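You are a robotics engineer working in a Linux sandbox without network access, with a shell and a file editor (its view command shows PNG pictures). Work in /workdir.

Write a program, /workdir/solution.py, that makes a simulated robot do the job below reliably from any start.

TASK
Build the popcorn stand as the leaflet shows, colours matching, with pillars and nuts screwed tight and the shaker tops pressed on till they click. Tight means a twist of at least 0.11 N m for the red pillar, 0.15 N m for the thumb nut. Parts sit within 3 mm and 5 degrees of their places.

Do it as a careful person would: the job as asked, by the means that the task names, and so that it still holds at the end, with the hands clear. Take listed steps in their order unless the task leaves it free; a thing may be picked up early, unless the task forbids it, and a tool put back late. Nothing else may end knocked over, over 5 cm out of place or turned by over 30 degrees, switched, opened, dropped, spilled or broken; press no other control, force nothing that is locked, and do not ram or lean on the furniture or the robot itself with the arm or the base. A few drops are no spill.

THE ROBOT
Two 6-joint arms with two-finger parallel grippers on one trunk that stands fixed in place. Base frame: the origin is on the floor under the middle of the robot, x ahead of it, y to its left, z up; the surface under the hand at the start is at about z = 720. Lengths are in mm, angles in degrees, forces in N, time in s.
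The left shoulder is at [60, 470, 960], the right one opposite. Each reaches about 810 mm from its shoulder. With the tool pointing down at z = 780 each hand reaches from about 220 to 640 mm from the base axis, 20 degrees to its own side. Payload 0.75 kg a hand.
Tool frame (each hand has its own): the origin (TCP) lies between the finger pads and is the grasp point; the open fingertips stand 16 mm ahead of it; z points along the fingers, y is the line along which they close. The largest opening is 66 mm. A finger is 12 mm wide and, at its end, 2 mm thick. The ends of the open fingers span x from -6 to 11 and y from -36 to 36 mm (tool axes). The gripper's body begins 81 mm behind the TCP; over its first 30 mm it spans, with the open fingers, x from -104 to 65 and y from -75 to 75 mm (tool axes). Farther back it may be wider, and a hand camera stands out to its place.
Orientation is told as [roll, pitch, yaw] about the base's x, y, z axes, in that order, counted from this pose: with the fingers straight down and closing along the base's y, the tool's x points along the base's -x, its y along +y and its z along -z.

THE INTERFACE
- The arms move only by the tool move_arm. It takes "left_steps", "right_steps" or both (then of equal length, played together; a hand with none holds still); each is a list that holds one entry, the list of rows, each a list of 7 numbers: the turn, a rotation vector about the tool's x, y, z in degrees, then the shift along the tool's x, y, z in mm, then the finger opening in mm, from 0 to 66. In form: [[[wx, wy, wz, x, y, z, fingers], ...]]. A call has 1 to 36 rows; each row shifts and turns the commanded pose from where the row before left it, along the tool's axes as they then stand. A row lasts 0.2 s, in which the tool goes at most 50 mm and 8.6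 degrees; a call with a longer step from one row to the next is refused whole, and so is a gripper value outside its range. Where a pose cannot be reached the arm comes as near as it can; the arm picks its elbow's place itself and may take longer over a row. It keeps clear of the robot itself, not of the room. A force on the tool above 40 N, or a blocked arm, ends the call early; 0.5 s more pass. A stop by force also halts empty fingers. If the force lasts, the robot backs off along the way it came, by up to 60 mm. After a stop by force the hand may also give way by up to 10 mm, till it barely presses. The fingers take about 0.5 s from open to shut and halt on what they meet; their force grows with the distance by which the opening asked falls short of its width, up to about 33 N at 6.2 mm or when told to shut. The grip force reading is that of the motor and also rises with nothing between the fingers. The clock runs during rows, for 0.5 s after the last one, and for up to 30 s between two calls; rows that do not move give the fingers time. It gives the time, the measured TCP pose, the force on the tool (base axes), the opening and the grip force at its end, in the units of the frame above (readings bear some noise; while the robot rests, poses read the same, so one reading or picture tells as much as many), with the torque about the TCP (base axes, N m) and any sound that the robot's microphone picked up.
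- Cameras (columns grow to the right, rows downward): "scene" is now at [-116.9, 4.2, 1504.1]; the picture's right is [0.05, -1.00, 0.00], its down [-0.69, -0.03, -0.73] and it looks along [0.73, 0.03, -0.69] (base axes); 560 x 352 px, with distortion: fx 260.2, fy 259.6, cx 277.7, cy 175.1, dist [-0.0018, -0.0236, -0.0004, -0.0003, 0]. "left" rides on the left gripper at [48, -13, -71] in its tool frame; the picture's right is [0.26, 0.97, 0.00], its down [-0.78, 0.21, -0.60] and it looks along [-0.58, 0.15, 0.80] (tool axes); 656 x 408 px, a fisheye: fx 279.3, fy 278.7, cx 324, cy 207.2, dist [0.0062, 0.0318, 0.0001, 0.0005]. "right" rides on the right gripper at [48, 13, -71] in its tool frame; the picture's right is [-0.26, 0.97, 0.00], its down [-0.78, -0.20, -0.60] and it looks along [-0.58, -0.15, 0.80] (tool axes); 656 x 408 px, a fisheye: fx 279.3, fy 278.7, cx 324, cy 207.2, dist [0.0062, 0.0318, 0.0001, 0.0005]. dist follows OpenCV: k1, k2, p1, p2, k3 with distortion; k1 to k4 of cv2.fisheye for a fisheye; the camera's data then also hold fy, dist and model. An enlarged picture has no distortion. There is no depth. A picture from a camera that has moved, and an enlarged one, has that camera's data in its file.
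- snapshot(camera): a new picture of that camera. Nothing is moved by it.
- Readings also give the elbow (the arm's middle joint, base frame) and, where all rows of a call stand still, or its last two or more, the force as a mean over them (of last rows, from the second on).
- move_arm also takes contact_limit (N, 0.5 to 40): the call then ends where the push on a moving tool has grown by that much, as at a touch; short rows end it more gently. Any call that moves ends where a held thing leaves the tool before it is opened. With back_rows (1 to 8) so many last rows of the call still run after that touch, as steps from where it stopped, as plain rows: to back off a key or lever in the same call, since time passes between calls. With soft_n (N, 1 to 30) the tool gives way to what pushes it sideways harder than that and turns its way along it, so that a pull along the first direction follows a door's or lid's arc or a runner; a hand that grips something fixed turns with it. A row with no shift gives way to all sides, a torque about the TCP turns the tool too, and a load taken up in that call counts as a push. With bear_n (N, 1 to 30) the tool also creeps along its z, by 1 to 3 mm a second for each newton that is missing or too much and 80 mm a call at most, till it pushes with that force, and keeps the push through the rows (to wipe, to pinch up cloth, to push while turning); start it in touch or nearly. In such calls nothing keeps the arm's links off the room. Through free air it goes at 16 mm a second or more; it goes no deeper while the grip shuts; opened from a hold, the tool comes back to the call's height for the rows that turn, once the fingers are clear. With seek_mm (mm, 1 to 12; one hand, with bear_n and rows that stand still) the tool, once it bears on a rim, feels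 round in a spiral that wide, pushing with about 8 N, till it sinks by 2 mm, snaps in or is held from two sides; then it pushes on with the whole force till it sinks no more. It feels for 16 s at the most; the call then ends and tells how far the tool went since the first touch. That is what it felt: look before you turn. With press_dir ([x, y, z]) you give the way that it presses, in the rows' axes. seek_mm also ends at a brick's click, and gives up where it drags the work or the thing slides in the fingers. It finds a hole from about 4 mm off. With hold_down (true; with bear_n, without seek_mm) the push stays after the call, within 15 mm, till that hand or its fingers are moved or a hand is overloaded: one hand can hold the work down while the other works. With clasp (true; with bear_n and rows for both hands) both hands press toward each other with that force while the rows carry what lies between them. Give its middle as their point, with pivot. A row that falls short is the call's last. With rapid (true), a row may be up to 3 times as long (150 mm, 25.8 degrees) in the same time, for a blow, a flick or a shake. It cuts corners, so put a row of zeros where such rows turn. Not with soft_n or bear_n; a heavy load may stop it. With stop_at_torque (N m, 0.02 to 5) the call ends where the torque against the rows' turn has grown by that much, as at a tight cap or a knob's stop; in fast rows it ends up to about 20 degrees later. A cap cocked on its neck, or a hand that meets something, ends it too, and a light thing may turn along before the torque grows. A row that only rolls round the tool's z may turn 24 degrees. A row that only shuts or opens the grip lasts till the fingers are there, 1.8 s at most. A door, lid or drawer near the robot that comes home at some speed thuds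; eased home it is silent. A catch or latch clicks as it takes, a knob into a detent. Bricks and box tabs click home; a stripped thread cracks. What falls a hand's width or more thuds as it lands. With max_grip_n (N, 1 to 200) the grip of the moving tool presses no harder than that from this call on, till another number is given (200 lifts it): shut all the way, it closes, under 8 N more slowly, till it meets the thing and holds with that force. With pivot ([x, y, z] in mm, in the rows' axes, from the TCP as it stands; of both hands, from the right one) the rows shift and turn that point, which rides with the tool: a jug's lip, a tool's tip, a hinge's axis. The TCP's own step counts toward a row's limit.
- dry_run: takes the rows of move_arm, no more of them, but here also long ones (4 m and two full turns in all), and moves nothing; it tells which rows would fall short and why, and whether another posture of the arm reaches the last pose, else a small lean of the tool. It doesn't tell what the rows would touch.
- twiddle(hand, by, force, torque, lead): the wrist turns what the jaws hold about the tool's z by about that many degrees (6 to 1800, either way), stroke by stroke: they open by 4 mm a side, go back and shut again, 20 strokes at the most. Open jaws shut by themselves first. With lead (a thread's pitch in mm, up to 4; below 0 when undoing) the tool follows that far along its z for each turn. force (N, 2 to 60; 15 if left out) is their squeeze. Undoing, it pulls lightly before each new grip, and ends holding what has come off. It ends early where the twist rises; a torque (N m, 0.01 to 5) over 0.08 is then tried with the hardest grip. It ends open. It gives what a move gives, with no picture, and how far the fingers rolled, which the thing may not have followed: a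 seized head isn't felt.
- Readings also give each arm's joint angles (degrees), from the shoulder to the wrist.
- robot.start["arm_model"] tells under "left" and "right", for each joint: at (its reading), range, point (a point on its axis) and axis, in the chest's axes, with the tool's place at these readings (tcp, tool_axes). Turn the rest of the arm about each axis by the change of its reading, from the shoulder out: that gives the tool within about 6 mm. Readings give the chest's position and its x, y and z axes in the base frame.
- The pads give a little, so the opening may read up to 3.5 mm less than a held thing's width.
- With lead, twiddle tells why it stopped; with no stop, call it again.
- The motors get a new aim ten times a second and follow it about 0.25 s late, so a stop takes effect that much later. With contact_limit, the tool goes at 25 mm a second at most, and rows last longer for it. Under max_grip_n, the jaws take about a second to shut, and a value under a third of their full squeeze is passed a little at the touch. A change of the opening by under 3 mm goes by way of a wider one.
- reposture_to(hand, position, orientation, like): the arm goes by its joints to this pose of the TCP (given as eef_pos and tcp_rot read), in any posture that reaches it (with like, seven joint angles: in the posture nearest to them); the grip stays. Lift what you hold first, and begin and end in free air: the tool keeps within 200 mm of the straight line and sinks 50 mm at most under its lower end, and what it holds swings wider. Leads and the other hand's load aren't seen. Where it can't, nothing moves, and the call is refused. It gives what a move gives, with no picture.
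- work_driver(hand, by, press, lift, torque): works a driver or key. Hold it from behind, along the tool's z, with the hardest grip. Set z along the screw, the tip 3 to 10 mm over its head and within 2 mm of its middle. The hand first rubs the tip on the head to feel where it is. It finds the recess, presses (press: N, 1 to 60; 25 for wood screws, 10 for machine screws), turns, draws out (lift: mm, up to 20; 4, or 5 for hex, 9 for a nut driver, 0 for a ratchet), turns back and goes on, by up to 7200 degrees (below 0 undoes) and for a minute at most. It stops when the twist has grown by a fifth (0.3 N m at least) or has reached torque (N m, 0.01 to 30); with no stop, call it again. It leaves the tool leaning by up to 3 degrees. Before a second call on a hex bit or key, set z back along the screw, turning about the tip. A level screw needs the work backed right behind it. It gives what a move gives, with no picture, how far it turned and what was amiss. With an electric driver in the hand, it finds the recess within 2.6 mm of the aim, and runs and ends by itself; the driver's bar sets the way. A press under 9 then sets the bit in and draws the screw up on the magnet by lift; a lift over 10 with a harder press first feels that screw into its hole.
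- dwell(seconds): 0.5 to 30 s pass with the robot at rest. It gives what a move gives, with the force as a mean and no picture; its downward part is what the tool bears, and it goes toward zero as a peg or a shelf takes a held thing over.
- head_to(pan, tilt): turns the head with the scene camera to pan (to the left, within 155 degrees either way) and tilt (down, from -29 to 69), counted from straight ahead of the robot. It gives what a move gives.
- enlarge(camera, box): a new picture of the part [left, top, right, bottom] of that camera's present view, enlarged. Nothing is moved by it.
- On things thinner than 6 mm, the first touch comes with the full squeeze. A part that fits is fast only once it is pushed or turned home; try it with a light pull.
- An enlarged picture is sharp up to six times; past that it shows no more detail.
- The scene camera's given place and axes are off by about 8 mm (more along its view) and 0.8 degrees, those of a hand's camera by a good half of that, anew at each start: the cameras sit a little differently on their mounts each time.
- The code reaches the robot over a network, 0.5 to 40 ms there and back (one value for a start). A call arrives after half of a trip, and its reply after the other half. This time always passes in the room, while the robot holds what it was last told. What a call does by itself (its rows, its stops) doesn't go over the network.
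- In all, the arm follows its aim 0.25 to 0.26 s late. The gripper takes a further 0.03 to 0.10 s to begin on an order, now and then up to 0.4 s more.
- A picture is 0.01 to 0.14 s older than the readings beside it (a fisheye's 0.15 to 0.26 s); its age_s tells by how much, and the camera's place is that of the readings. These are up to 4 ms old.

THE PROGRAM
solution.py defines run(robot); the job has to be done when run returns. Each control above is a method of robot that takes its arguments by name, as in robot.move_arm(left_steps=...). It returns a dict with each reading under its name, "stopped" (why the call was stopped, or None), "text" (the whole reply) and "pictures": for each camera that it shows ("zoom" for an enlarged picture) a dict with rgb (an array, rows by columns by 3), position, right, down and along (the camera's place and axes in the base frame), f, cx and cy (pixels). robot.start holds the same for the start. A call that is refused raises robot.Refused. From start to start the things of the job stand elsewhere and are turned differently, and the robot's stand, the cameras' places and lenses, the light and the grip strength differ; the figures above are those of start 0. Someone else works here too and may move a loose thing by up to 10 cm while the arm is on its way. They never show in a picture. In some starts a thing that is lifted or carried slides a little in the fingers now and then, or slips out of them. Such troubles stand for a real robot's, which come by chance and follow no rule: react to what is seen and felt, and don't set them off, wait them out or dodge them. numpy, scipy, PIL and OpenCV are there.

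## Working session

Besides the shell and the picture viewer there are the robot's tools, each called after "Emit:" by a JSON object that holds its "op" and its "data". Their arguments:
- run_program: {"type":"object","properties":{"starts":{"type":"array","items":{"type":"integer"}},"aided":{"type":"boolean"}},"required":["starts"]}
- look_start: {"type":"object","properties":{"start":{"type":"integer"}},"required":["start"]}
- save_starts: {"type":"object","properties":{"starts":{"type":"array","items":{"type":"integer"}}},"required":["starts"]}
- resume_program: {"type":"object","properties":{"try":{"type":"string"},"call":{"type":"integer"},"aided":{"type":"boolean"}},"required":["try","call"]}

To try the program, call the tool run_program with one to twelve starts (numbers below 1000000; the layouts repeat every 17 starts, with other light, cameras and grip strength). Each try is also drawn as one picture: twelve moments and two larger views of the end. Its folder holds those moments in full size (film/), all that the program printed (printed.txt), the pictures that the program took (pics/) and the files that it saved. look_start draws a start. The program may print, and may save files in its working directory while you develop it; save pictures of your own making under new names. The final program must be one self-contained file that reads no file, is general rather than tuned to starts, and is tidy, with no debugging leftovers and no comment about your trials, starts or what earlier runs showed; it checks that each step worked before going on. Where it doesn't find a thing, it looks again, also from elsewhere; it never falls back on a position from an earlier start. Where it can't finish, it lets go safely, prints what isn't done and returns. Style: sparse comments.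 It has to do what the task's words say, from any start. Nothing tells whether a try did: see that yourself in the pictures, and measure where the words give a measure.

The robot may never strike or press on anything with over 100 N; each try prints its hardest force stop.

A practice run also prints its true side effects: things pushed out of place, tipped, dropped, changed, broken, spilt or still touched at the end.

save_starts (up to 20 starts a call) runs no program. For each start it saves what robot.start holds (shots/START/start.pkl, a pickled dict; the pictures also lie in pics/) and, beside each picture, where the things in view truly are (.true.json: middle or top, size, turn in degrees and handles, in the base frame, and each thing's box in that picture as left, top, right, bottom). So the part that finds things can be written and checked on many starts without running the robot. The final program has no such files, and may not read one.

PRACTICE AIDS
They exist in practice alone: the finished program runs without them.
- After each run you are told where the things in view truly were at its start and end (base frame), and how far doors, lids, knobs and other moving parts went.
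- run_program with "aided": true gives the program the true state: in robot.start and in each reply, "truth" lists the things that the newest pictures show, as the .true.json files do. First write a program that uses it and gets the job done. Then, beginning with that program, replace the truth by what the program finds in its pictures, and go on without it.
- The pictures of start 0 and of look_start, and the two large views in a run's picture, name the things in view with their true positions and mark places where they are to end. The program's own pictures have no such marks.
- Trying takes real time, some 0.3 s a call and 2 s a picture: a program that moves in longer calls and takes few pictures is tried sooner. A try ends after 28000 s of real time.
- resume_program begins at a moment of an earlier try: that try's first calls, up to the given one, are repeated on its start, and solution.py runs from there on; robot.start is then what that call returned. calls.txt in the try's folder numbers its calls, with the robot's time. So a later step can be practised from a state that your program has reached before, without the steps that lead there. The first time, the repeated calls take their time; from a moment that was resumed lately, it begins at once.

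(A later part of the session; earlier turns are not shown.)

```bash
cd /workdir && ls && ls src && wc -l src/*.py
```

```text
crops.py
fitcam.py
fitkin.py
lay.py
lib.py
maps.py
mont.py
pics
plane.py
rect.py
runs
shots
solution.py
src
start0
t1.py
t2.py
t3.py
t4.py
t5.py
tcal.py
tcal2.py
tcal3.py
tfind.py
tfind2.py
tplate.py
v
a_arm.py
b_shapes.py
base0.py
c_vision.py
d_plan.py
dbg.py
e_handle.py
lab.py
lab2.py
  313 src/a_arm.py
  236 src/b_shapes.py
   63 src/base0.py
  415 src/c_vision.py
  212 src/d_plan.py
   15 src/dbg.py
  272 src/e_handle.py
  117 src/lab.py
   61 src/lab2.py
 1704 total
```

```bash
cd /workdir && cat src/a_arm.py
```

```text
"""Builds the popcorn stand with two arms.

Lengths are in mm and angles in degrees, in the robot's base frame.
"""
from collections import namedtuple
from contextlib import suppress
from functools import cached_property
from itertools import combinations, product

import cv2
import numpy as np
from scipy.spatial.transform import Rotation

X, Y, Z = np.eye(3)
DOWN = np.diag([-1.0, 1.0, -1.0])


class Setback(Exception):
    """A step did not work this time."""


# ---------------------------------------------------------------- geometry

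def vec(*values):
    return np.array(values, float)


def norm(v):
    return np.linalg.norm(v, axis=-1)


def unit(v):
    return v / (norm(v)[..., None] + 1e-12)


def rot(v):
    return Rotation.from_rotvec(v, degrees=True).as_matrix()


def rotvec(R):
    return Rotation.from_matrix(R).as_rotvec(degrees=True)


def about(i, j, angle):
    a = np.radians(angle)
    R = np.zeros(np.shape(a) + (3, 3))
    R[..., 3 - i - j, 3 - i - j] = 1
    R[..., i, i] = R[..., j, j] = np.cos(a)
    R[..., j, i] = np.sin(a)
    R[..., i, j] = -R[..., j, i]
    return R


def rx(angle):
    return about(1, 2, angle)


def ry(angle):
    return about(2, 0, angle)


def rz(angle):
    return about(0, 1, angle)


def heading(v):
    return np.degrees(np.arctan2(v[..., 1], v[..., 0]))


def between(a, b):
    return np.degrees(np.arccos(np.clip((unit(a) * unit(b)).sum(-1), -1, 1)))


def wrap(angle):
    return (angle + 180) % 360 - 180


def swing(a, b):
    """The shortest rotation that takes direction a to direction b."""
    return rot(unit(np.cross(a, b) + [1e-9, 0, 0]) * between(a, b)[..., None])


# -------------------------------------------------------------------- arms

ELBOW, FOREARM, HAND = vec(59.55, 0, 300), 300.0, 199.7
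UPPER_ARM, ELBOW_BEND = norm(ELBOW), between(ELBOW, Z)
LOWEST = vec(-120, -60, 21, -150, 9, -172)
HIGHEST = vec(120, 69.8, 160, 150, 123, 172)
FRICTION = vec(0.15, 0.76, 0.4, 0.13, 0.14, 0.1)
CAMERA = vec(48.05, -12.73, -70.95)
OPEN = 66.0


def chain(q):
    """Elbow, wrist, tool point and tool axes as seen from the shoulder."""
    R = rz(q[..., 0]) @ ry(q[..., 1])
    elbow = R @ ELBOW
    R = R @ ry(q[..., 2])
    wrist = elbow + R[..., 2] * FOREARM
    R = R @ rz(q[..., 3]) @ ry(q[..., 4]) @ rz(q[..., 5])
    return elbow, wrist, wrist + R[..., 2] * HAND, R


class Arm:
    """One arm, steered in true joint angles with sag and friction fed forward."""

    def __init__(self, robot, side):
        self.robot, self.side = robot, side
        self.sign = 1 if side == 'left' else -1
        self.shoulder = vec(60, 470 * self.sign, 960)
        self.raw = np.zeros(6)
        self.correct(np.zeros(18))
        self.bias = np.zeros(6)
        self.opening = OPEN
        self.heard = ''
        self.held = self.grasp = None
        self.read(robot.start)
        self.aim = self.raw - self.sag(self.raw)
        picture = robot.start['pictures'][side]
        self.mount = chain(self.raw)[3].T @ camera_axes(picture)

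    def correct(self, errors):
        """Sets the joint offsets and the shift and turn of the camera and of the shoulder."""
        self.errors = errors
        self.origin, self.stance = self.shoulder + errors[12:15], rot(errors[15:])
        self.update()

    def forward(self, q):
        _, _, p, R = chain(q)
        return self.origin + p @ self.stance.T, self.stance @ R

    def inverse(self, p, R, least_bend=0.0):
        R = self.stance.T @ R
        w = (p - self.origin) @ self.stance - HAND * R[..., 2]
        c = (norm(w) ** 2 - UPPER_ARM ** 2 - FOREARM ** 2) / (2 * UPPER_ARM * FOREARM)
        bend = np.maximum(np.arccos(np.clip(c, -1, 1)), np.radians(least_bend))
        lift = np.arctan2(FOREARM * np.sin(bend), UPPER_ARM + FOREARM * np.cos(bend))
        q1, q2 = heading(w), between(w, Z) - np.degrees(lift) - ELBOW_BEND
        q3 = np.degrees(bend) + ELBOW_BEND
        M = np.swapaxes(rz(q1) @ ry(q2 + q3), -1, -2) @ R
        q6 = heading(M[..., 2, :] * [-1, 1, 1])
        return np.stack([q1, q2, q3, heading(M[..., 2]), between(M[..., 2], Z), q6], -1)

    def reaches(self, q, margin=0.0):
        q = q - self.errors[:6]
        return ((q > LOWEST + margin) & (q < HIGHEST - margin)).all(-1)

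    def jacobian(self, q, tip=np.zeros(3)):
        p, R = self.forward(q + np.vstack([np.zeros(6), np.eye(6) * 0.01]))
        p = p + R @ tip
        return np.hstack([p[1:] - p[0], rotvec(R[1:] @ R[0].T)]).T / 0.01

    @staticmethod
    def sag(q):
        a, b, c = np.sin(np.radians([q[1] + ELBOW_BEND, q[1] + q[2], q[1] + q[2] + q[4]]))
        return vec(0, 0.82 * a + 0.6 * b + 0.21 * c, 0.4 * b + 0.09 * c, 0, 0.1 * b + 0.3 * c, 0)

    def camera(self, raw, errors):
        _, _, p, R = chain(raw + errors[:6])
        eye = p + R @ (CAMERA * [1, self.sign, 1] + errors[6:9])
        stance = rot(errors[15:])
        return (self.shoulder + errors[12:15] + stance @ eye,
                stance @ R @ rot(errors[9:12]) @ self.mount)

    def read(self, reply):
        """Takes in a reply; the rounded joint readings are refined by the pose."""
        def get(name):
            return np.array(reply[f'{self.side}_{name}'], float)
        q = get('joint angles')[[0, 1, 3, 4, 5, 6]]
        q[[0, 3, 5]] *= -self.sign
        _, _, p, R = chain(q)
        told = Rotation.from_euler('xyz', get('tcp_rot'), degrees=True).as_matrix() @ DOWN
        weight = vec(0.4, 0.4, 0.4, 1, 1, 1)
        J = self.jacobian(q) * weight[:, None]
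        miss = np.r_[get('eef_pos') - self.shoulder - p, rotvec(told @ R.T)] * weight
        self.raw = q + np.linalg.solve(J.T @ J + np.eye(6), J.T @ miss)
        self.force, self.torque = get('wrist_force'), get('wrist_torque')
        self.width = float(get('gripper_width'))
        self.stopped = reply.get('stopped')
        self.heard += str(reply.get('heard') or '')
        self.reply = reply  #dbg
        self.update()

    def update(self):
        self.q = self.raw + self.errors[:6]
        self.p, self.R = self.forward(self.q)

    def anchor(self):
        """Sets the commanded pose anew, so that it is known exactly."""
        _, _, p, R = chain(self.raw - self.sag(self.raw))
        p = p + self.shoulder
        like = np.insert(self.raw * [-self.sign, 1, 1, -self.sign, 1, -self.sign], 2, 0)
        turn = Rotation.from_matrix(R @ DOWN).as_euler('xyz', degrees=True)
        self.aim, self.bias = self.raw - self.sag(self.raw), np.zeros(6)
        try:
            self.read(self.robot.reposture_to(hand=self.side, position=p.tolist(),
                                              orientation=turn.tolist(), like=like.tolist()))
        except self.robot.Refused:
            log('anchor refused')
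            pass

    def send(self, aims, **options):
        """Plays commanded joint angles as rows; False if the robot stopped."""
        rows = []
        for aim in aims:
            (p0, R0), (p1, R1) = self.forward(self.aim), self.forward(aim)
            turn = rotvec(R0.T @ R1)
            limit = 23.5 if norm(turn[:2]) < 1e-4 and norm((R0.T @ (p1 - p0))[:2]) < 1e-3 else 8.5
            n = int(max(norm(turn) / limit, norm(p1 - p0) / 49)) + 1
            for i in range(n):
                shift = (R0 @ rot(turn * i / n)).T @ (p1 - p0) / n
                rows.append(np.r_[turn / n, shift, self.opening].round(4).tolist())
            self.aim = np.array(aim)
        for i in range(0, len(rows), 36):
            reply = self.robot.move_arm(**{self.side + '_steps': [rows[i:i + 36]]}, **options)
            self.read(reply)
            self.stopped = self.stopped or next((k for k in reply if 'out of reach' in k), None)
            log_move(self, len(rows))
            if self.stopped:
                self.aim = self.raw.copy()
                return False
        return True

    def lag(self):
        """How far each joint's command runs ahead of the joint."""
        return self.aim + self.sag(self.raw) - self.bias - self.raw

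    def follow(self, path, free=True, **options):
        """Moves through true joint angles; free moves also train the bias."""
        lead, last, aims = np.clip(self.lag(), -FRICTION, FRICTION), self.q, []
        start = self.q
        for q in path:
            lead = np.clip(lead + (q - last) * 16, -FRICTION, FRICTION)
            aims.append(q - self.errors[:6] - self.sag(q) + self.bias + lead)
            last = q
        done = self.send(aims, **options)
        if done and free:
            driven = (abs(lead) >= FRICTION) & (abs(last - start) > 0.03)
            self.bias = np.clip(self.bias + 0.35 * driven * (last - self.q), -0.8, 0.8)
        return done

    def line(self, p, R, step=10.0, start=None):
        """Joint angles along a straight line of the tool."""
        q = self.q if start is None else start
        p0, R0 = self.forward(q)
        turn = rotvec(R @ R0.T)
        n = int(max(norm(p - p0) / step, norm(turn) / 7)) + 1
        t = np.arange(1, n + 1)[:, None] / n
        return self.inverse(p0 + (p - p0) * t, rot(turn * t) @ R0)

    def arc(self, a, b):
        """Joint angles along a straight line of the joints."""
        p, R = self.forward(a + (b - a) * np.linspace(0, 1, 13)[:, None])
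        turns = norm(rotvec(R[1:] @ np.swapaxes(R[:-1], 1, 2)))
        n = int(max(12 * norm(np.diff(p, axis=0)).max() / 42, 12 * turns.max() / 7.6,
                    abs(b - a)[:3].max() / 7)) + 1
        return a + (b - a) * np.arange(1, n + 1)[:, None] / n

    def slide(self, p, R=None, step=10.0, **options):
        path = self.line(p, self.R if R is None else R, step)
        if not self.reaches(path, -2.5).all():
            raise Setback('a place is out of reach')
        return self.follow(path, **options)

    def settle(self, p, R, within=0.6, tip=np.zeros(3), height=1.5, turn=1.0, tries=6):
        """Corrects in free air until the tool's point `tip` stands where it should."""
        weight = 1 / vec(within, within, height, 1, 1, turn)
        for _ in range(tries):
            miss = np.r_[p + R @ tip - self.p - self.R @ tip, rotvec(R @ self.R.T)] * weight
            if max(norm(miss[:2]), abs(miss[2]), norm(miss[3:5]), abs(miss[5])) < 1:
                return
            J = self.jacobian(self.q, tip) * weight[:, None]
            options = []
            for used in range(8):
                joints = [j for j in range(6) if j > 2 or used >> j & 1]
                change = np.zeros(6)
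                A = J[:, joints]
                change[joints] = np.linalg.solve(A.T @ A + 0.05 * np.eye(len(joints)), A.T @ miss)
                options.append((norm(J @ change - miss) ** 2 + 0.2 * len(joints), change))
            change = min(options, key=lambda option: option[0])[1]
            if not self.follow([self.q + 0.9 * change * (abs(change) > 0.04)]):
                return

    def lower(self, p, R, step=2.5, push=6.0):
        """Sinks to p in short steps until something bears; gives the height left."""
        z = self.p[2]
        while self.p[2] > p[2] + 1 and z > self.p[2] - push:
            z = min(z, self.p[2]) - min(step, max(self.p[2] - p[2], 1.5))
            q = self.inverse(vec(*p[:2], z), R)
            q[3:] = self.inverse(vec(*p[:2], max(z, self.p[2] - step)), R)[3:]
            if not self.follow([q], free=False):
                break
        return self.p[2] - p[2]

    def roll(self, angle, sink=0.0, step=23.0, **options):
        """Turns about the tool's axis."""
        n = int(abs(angle) / step) + 1
        p, R = self.forward(self.aim)
        t = np.arange(1, n + 1) / n
        return self.send(self.inverse(p + np.outer(t * sink, R[:, 2]), R @ rz(t * angle)), **options)

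    def ease(self):
        """Stops pressing on whatever the tool touches."""
        self.send([self.raw - self.sag(self.raw) + self.bias])

    def fingers(self, opening, **options):
        self.opening = float(np.clip(opening, 0, OPEN))
        self.send([self.aim] * 2, **options)


def camera_axes(picture):
    u, _, v = np.linalg.svd(np.c_[picture['right'], picture['down'], picture['along']])
    return u @ v
```

```bash
cd /workdir && cat src/b_shapes.py
```

```text
# ------------------------------------------------------------------ shapes

def circle(x, y, r, n=32):
    a = np.arange(n) * 2 * np.pi / n
    return np.c_[x + r * np.cos(a), y + r * np.sin(a)]


def oblong(x0, y0, x1, y1, r=0.0):
    corners = [(x1 - r, y1 - r), (x0 + r, y1 - r), (x0 + r, y0 + r), (x1 - r, y0 + r)]
    return np.vstack([np.roll(circle(*corner, r, 16), -4 * i, 0)[:5 if r else 1]
                      for i, corner in enumerate(corners)])


def mirrored(half):
    return np.vstack([half, np.array(half, float)[::-1] * [-1, 1]])


def raised(points, z):
    return np.c_[points, np.full(len(points), float(z))]


def grid(*axes):
    return np.stack(np.meshgrid(*axes, indexing='ij'), -1).reshape(-1, len(axes)).astype(float)


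def trace(loops, step):
    """Points and directions along closed polygons."""
    points, ways = [], []
    for loop in loops:
        for a, b in zip(loop, np.roll(loop, -1, 0)):
            n = int(norm(b - a) / step) + 1
            points += [a + (b - a) * (i + 0.5) / n for i in range(n)]
            ways += [unit(b - a)] * n
    return np.array(points), np.array(ways)


def both(a, b):
    """The signed distance to the common part of two shapes at right angles."""
    return np.minimum(np.maximum(a, b), 0) + np.hypot(np.maximum(a, 0), np.maximum(b, 0))


class Figure:
    """The signed distance to a plane figure whose first loop is the outer one."""

    def __init__(self, loops, grain):
        self.low, self.high, self.grain = loops[0].min(0) - 30, loops[0].max(0) + 30, grain
        inside = np.zeros(np.int32((self.high - self.low) / grain + 2)[::-1], np.uint8)
        cv2.fillPoly(inside, [np.int32((loop - self.low) / grain + 0.5) for loop in loops], 1)
        self.field = grain * (cv2.distanceTransform(1 - inside, cv2.DIST_L2, 0)
                              - cv2.distanceTransform(inside, cv2.DIST_L2, 0) + inside)

    def distance(self, u, v):
        a, b = np.clip(u, self.low[0], self.high[0]), np.clip(v, self.low[1], self.high[1])
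        column = np.int32((a - self.low[0]) / self.grain + 0.5)
        row = np.int32((b - self.low[1]) / self.grain + 0.5)
        return self.field[row, column] + np.hypot(u - a, v - b)


class Block:
    """A box, given by two opposite corners, that only has to be kept clear of."""

    def __init__(self, *corners):
        low, high = vec(*corners).reshape(2, 3)
        self.middle, self.half = (low + high) / 2, (high - low) / 2
        self.size = norm(self.half)

    def distance(self, P):
        x, y, z = np.moveaxis(abs(P - self.middle) - self.half, -1, 0)
        return both(both(x, y), z)


class Plate:
    """A flat part between two heights, with holes and printed marks."""

    def __init__(self, rim, bottom, top, holes=(), marks=(), floor=None, step=4.0):
        self.bottom, self.top, self.floor = bottom, top, floor
        self.whole, self.holed = Figure([rim], 0.5), Figure([rim, *holes], 0.5)
        self.points, self.ways = trace([rim, *holes, *marks], step)
        self.cloud = np.vstack([raised(trace([rim], 14)[0], z) for z in (bottom, top)])
        self.middle = (self.cloud.min(0) + self.cloud.max(0)) / 2
        self.size = norm(self.cloud - self.middle).max()

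    def distance(self, P):
        x, y, z = np.moveaxis(P, -1, 0)
        d = both(self.holed.distance(x, y), np.maximum(z - self.top, self.bottom - z))
        if self.floor is None:
            return d
        return np.minimum(d, both(self.whole.distance(x, y),
                                  np.maximum(z - self.floor, self.bottom - z)))

    def outline(self, eye):
        return raised(self.points, self.top if eye[2] > 0 else self.bottom), raised(self.ways, 0)


class Round:
    """A body of revolution.

    The profile lists (radius, height); rings are its visible circles as (radius,
    height, rounding); sides are the profile's segments that show as straight
    edges; paint is where it bears its colour.
    """

    def __init__(self, profile, rings, sides, paint):
        self.profile, self.rings, self.sides = np.array(profile, float), rings, sides
        self.section = Figure([mirrored(profile)], 0.25)
        self.radius, self.top = self.profile.max(0)
        self.cloud = np.vstack([raised(circle(0, 0, r, 12), z) for r, z in profile])
        self.paint = np.vstack([raised(circle(0, 0, r, 19), z) for r, z in paint])
        self.middle = Z * self.top / 2
        self.size = norm(self.cloud - self.middle).max()

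    def distance(self, P):
        return self.section.distance(np.hypot(P[..., 0], P[..., 1]), P[..., 2])

    def outline(self, eye):
        points, ways = [], []
        for r, z, rounding in self.rings:
            out = raised(circle(0, 0, 1, int(min(12 + 2 * r, 48))), 0)
            core = out * (r - rounding) + Z * (z - rounding)
            sight = eye - core
            slope = np.arctan2(-(sight * out).sum(1), sight[:, 2])[:, None]
            keep = (slope[:, 0] > 0) & (slope[:, 0] < np.pi / 2) | (rounding < 2)
            slope = np.where(slope > 0, np.minimum(slope, np.pi / 2), np.minimum(-slope, 0.8))
            points.append((core + rounding * (out * np.cos(slope) + Z * np.sin(slope)))[keep])
            ways.append(np.cross(Z, out)[keep])
        for i in self.sides:
            (r0, z0), (r1, z1) = self.profile[i:i + 2]
            c = (r0 + (r1 - r0) * (eye[2] - z0) / (z1 - z0)) / (norm(eye[:2]) + 1e-9)
            for sign in (-1, 1) if abs(c) < 1 else ():
                out = rz(heading(eye) + sign * np.degrees(np.arccos(c)))[:, 0]
                a, b = out * r0 + Z * z0, out * r1 + Z * z1
                n = int(norm(np.cross(b - a, unit(eye - a))) * 6 / self.radius) + 1
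                points.append(a + np.outer(np.arange(n) + 0.5, b - a) / n)
                ways.append(np.tile(unit(b - a), (n, 1)))
        points, ways = np.vstack(points), np.vstack(ways)
        seen = self.shows(points, eye)
        return points[seen], ways[seen]

    def shows(self, points, eye):
        steps = np.arange(1.5, 2 * self.size, 1.5)[:, None, None]
        return self.distance(points + steps * unit(eye - points)).min(0) > -0.3


TABLE = 720.0
AREA = np.array([[250.0, -650.0], [830.0, 560.0]])
PAD_X = 2.3
POCKETS = {'blue': -66.0, 'yellow': 0.0, 'red': 66.0}
POCKET_Y, STUD_X, STUD_Y, SLOT_Y = -53.0, 119.0, 20.0, 42.0

BASE = Plate(oblong(-135, -82.5, 135, 82.5, 12), 0, 20, floor=12,
             holes=[circle(x, POCKET_Y, 20) for x in POCKETS.values()])
RACK = Plate(oblong(-133, -38, 133, 54, 12), 0, 8,
             holes=[*(circle(x, 0, 27.35) for x in POCKETS.values()),
                    circle(-STUD_X, 0, 3.9, 12), circle(STUD_X, 0, 3.9, 12),
                    oblong(-15.65, SLOT_Y - 2.5, 15.65, SLOT_Y + 2.5)])
SIGN = Plate(mirrored([(13, 0), (15, 2), (15, 21), (30, 21), (30, 52), (65, 56), (65, 92)]),
             -2, 2, marks=[oblong(-61, 59, 61, 88)], step=3)
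BOARD = Plate(oblong(-130, -140, 130, 140, 12), 0, 9)
LEAFLET = Plate(oblong(-210, 0, 210, 297), -30, 0)
PILLAR = Round([(12.5, 0), (12.5, 44.5), (3, 44.5), (3, 62.5)],
               rings=[(12.5, 0, 0), (12.5, 44.5, 0.5)], sides=[0, 2],
               paint=[(12.5, 8), (12.5, 22), (12.5, 36)])
NUT = Round([(12.5, 0), (12.5, 16), (11.3, 18.8), (8.5, 20)],
            rings=[(12.5, 0, 0), (12.5, 20, 4)], sides=[0],
            paint=[(12.5, 7), (12.5, 14)])
TUB = Round([(21, 0), (29, 85), (27, 85), (19, 3)],
            rings=[(21, 0, 0), (29, 85, 0)], sides=[0],
            paint=[(22.5, 15), (25, 42), (27.5, 70)])
SHAKER = Round([(19, 0), (19, 50), (16, 55), (16, 66)],
               rings=[(19, 0, 0), (19, 17, 0), (19, 41, 0), (16, 66, 0)], sides=[0, 2],
               paint=[(19, 20), (19, 38)])
TOP = Round([(19, 0), (19, 15), (18, 16)],
            rings=[(19, 0, 0), (19, 16, 1.2)], sides=[0],
            paint=[(19, 8), (14, 16), (5, 16)])


class Thing:
    """A shape at a place."""

    def __init__(self, name, shape, p=np.zeros(3), R=np.eye(3), colour=None):
        self.name, self.shape, self.p, self.R, self.colour = name, shape, p, R, colour

    def at(self, p, R=None):
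        return Thing(self.name, self.shape, p, self.R if R is None else R, self.colour)

    def place(self, local):
        return local @ self.R.T + self.p

    def moved(self, p, R):
        """The thing as seen from outside the frame (p, R) that it is given in."""
        return self.at(p + R @ self.p, R @ self.R)

    def within(self, p, R):
        return self.at((self.p - p) @ R, R.T @ self.R)

    def local(self, P):
        return (P - self.p) @ self.R

    @property
    def middle(self):
        return self.place(self.shape.middle)

    @property
    def cloud(self):
        return self.place(self.shape.cloud)

    @property
    def tilt(self):
        return between(self.R[:, 2], Z)

    def distance(self, P):
        return self.shape.distance(self.local(P))

    def outline(self, eye, others=()):
        """The edges seen from `eye`, as points and directions."""
        points, ways = self.shape.outline(self.local(eye))
        points, ways = self.place(points), ways @ self.R.T
        for other in others:
            rays = unit(eye - points)
            along = ((other.middle - points) * rays).sum(1)
            near = norm(other.middle - points - along[:, None] * rays) < other.shape.size
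            if near.any() and other.shape.size < 170:
                steps = np.arange(-other.shape.size, other.shape.size, 2.5)[:, None]
                steps = np.clip(along[near] + steps, 2, norm(eye - points[near]))
                near[near] = other.distance(points[near] + steps[..., None] * rays[near]).min(0) < 0.8
                points, ways = points[~near], ways[~near]
        return points, ways


def finger(heights, opening, side, across=(-1, 1)):
    """Points on a finger's two faces at these heights of the tool's frame."""
    u, v, z = grid(across, (0, 1), heights).T
    x = np.interp(z, [-45, 16], [0, PAD_X]) + u * np.interp(z, [-75, -45, 16], [22, 29, 6])
    return np.c_[x, side * (opening / 2 + v * np.minimum(2 + 0.38 * (16 - z), 25)), z]
```

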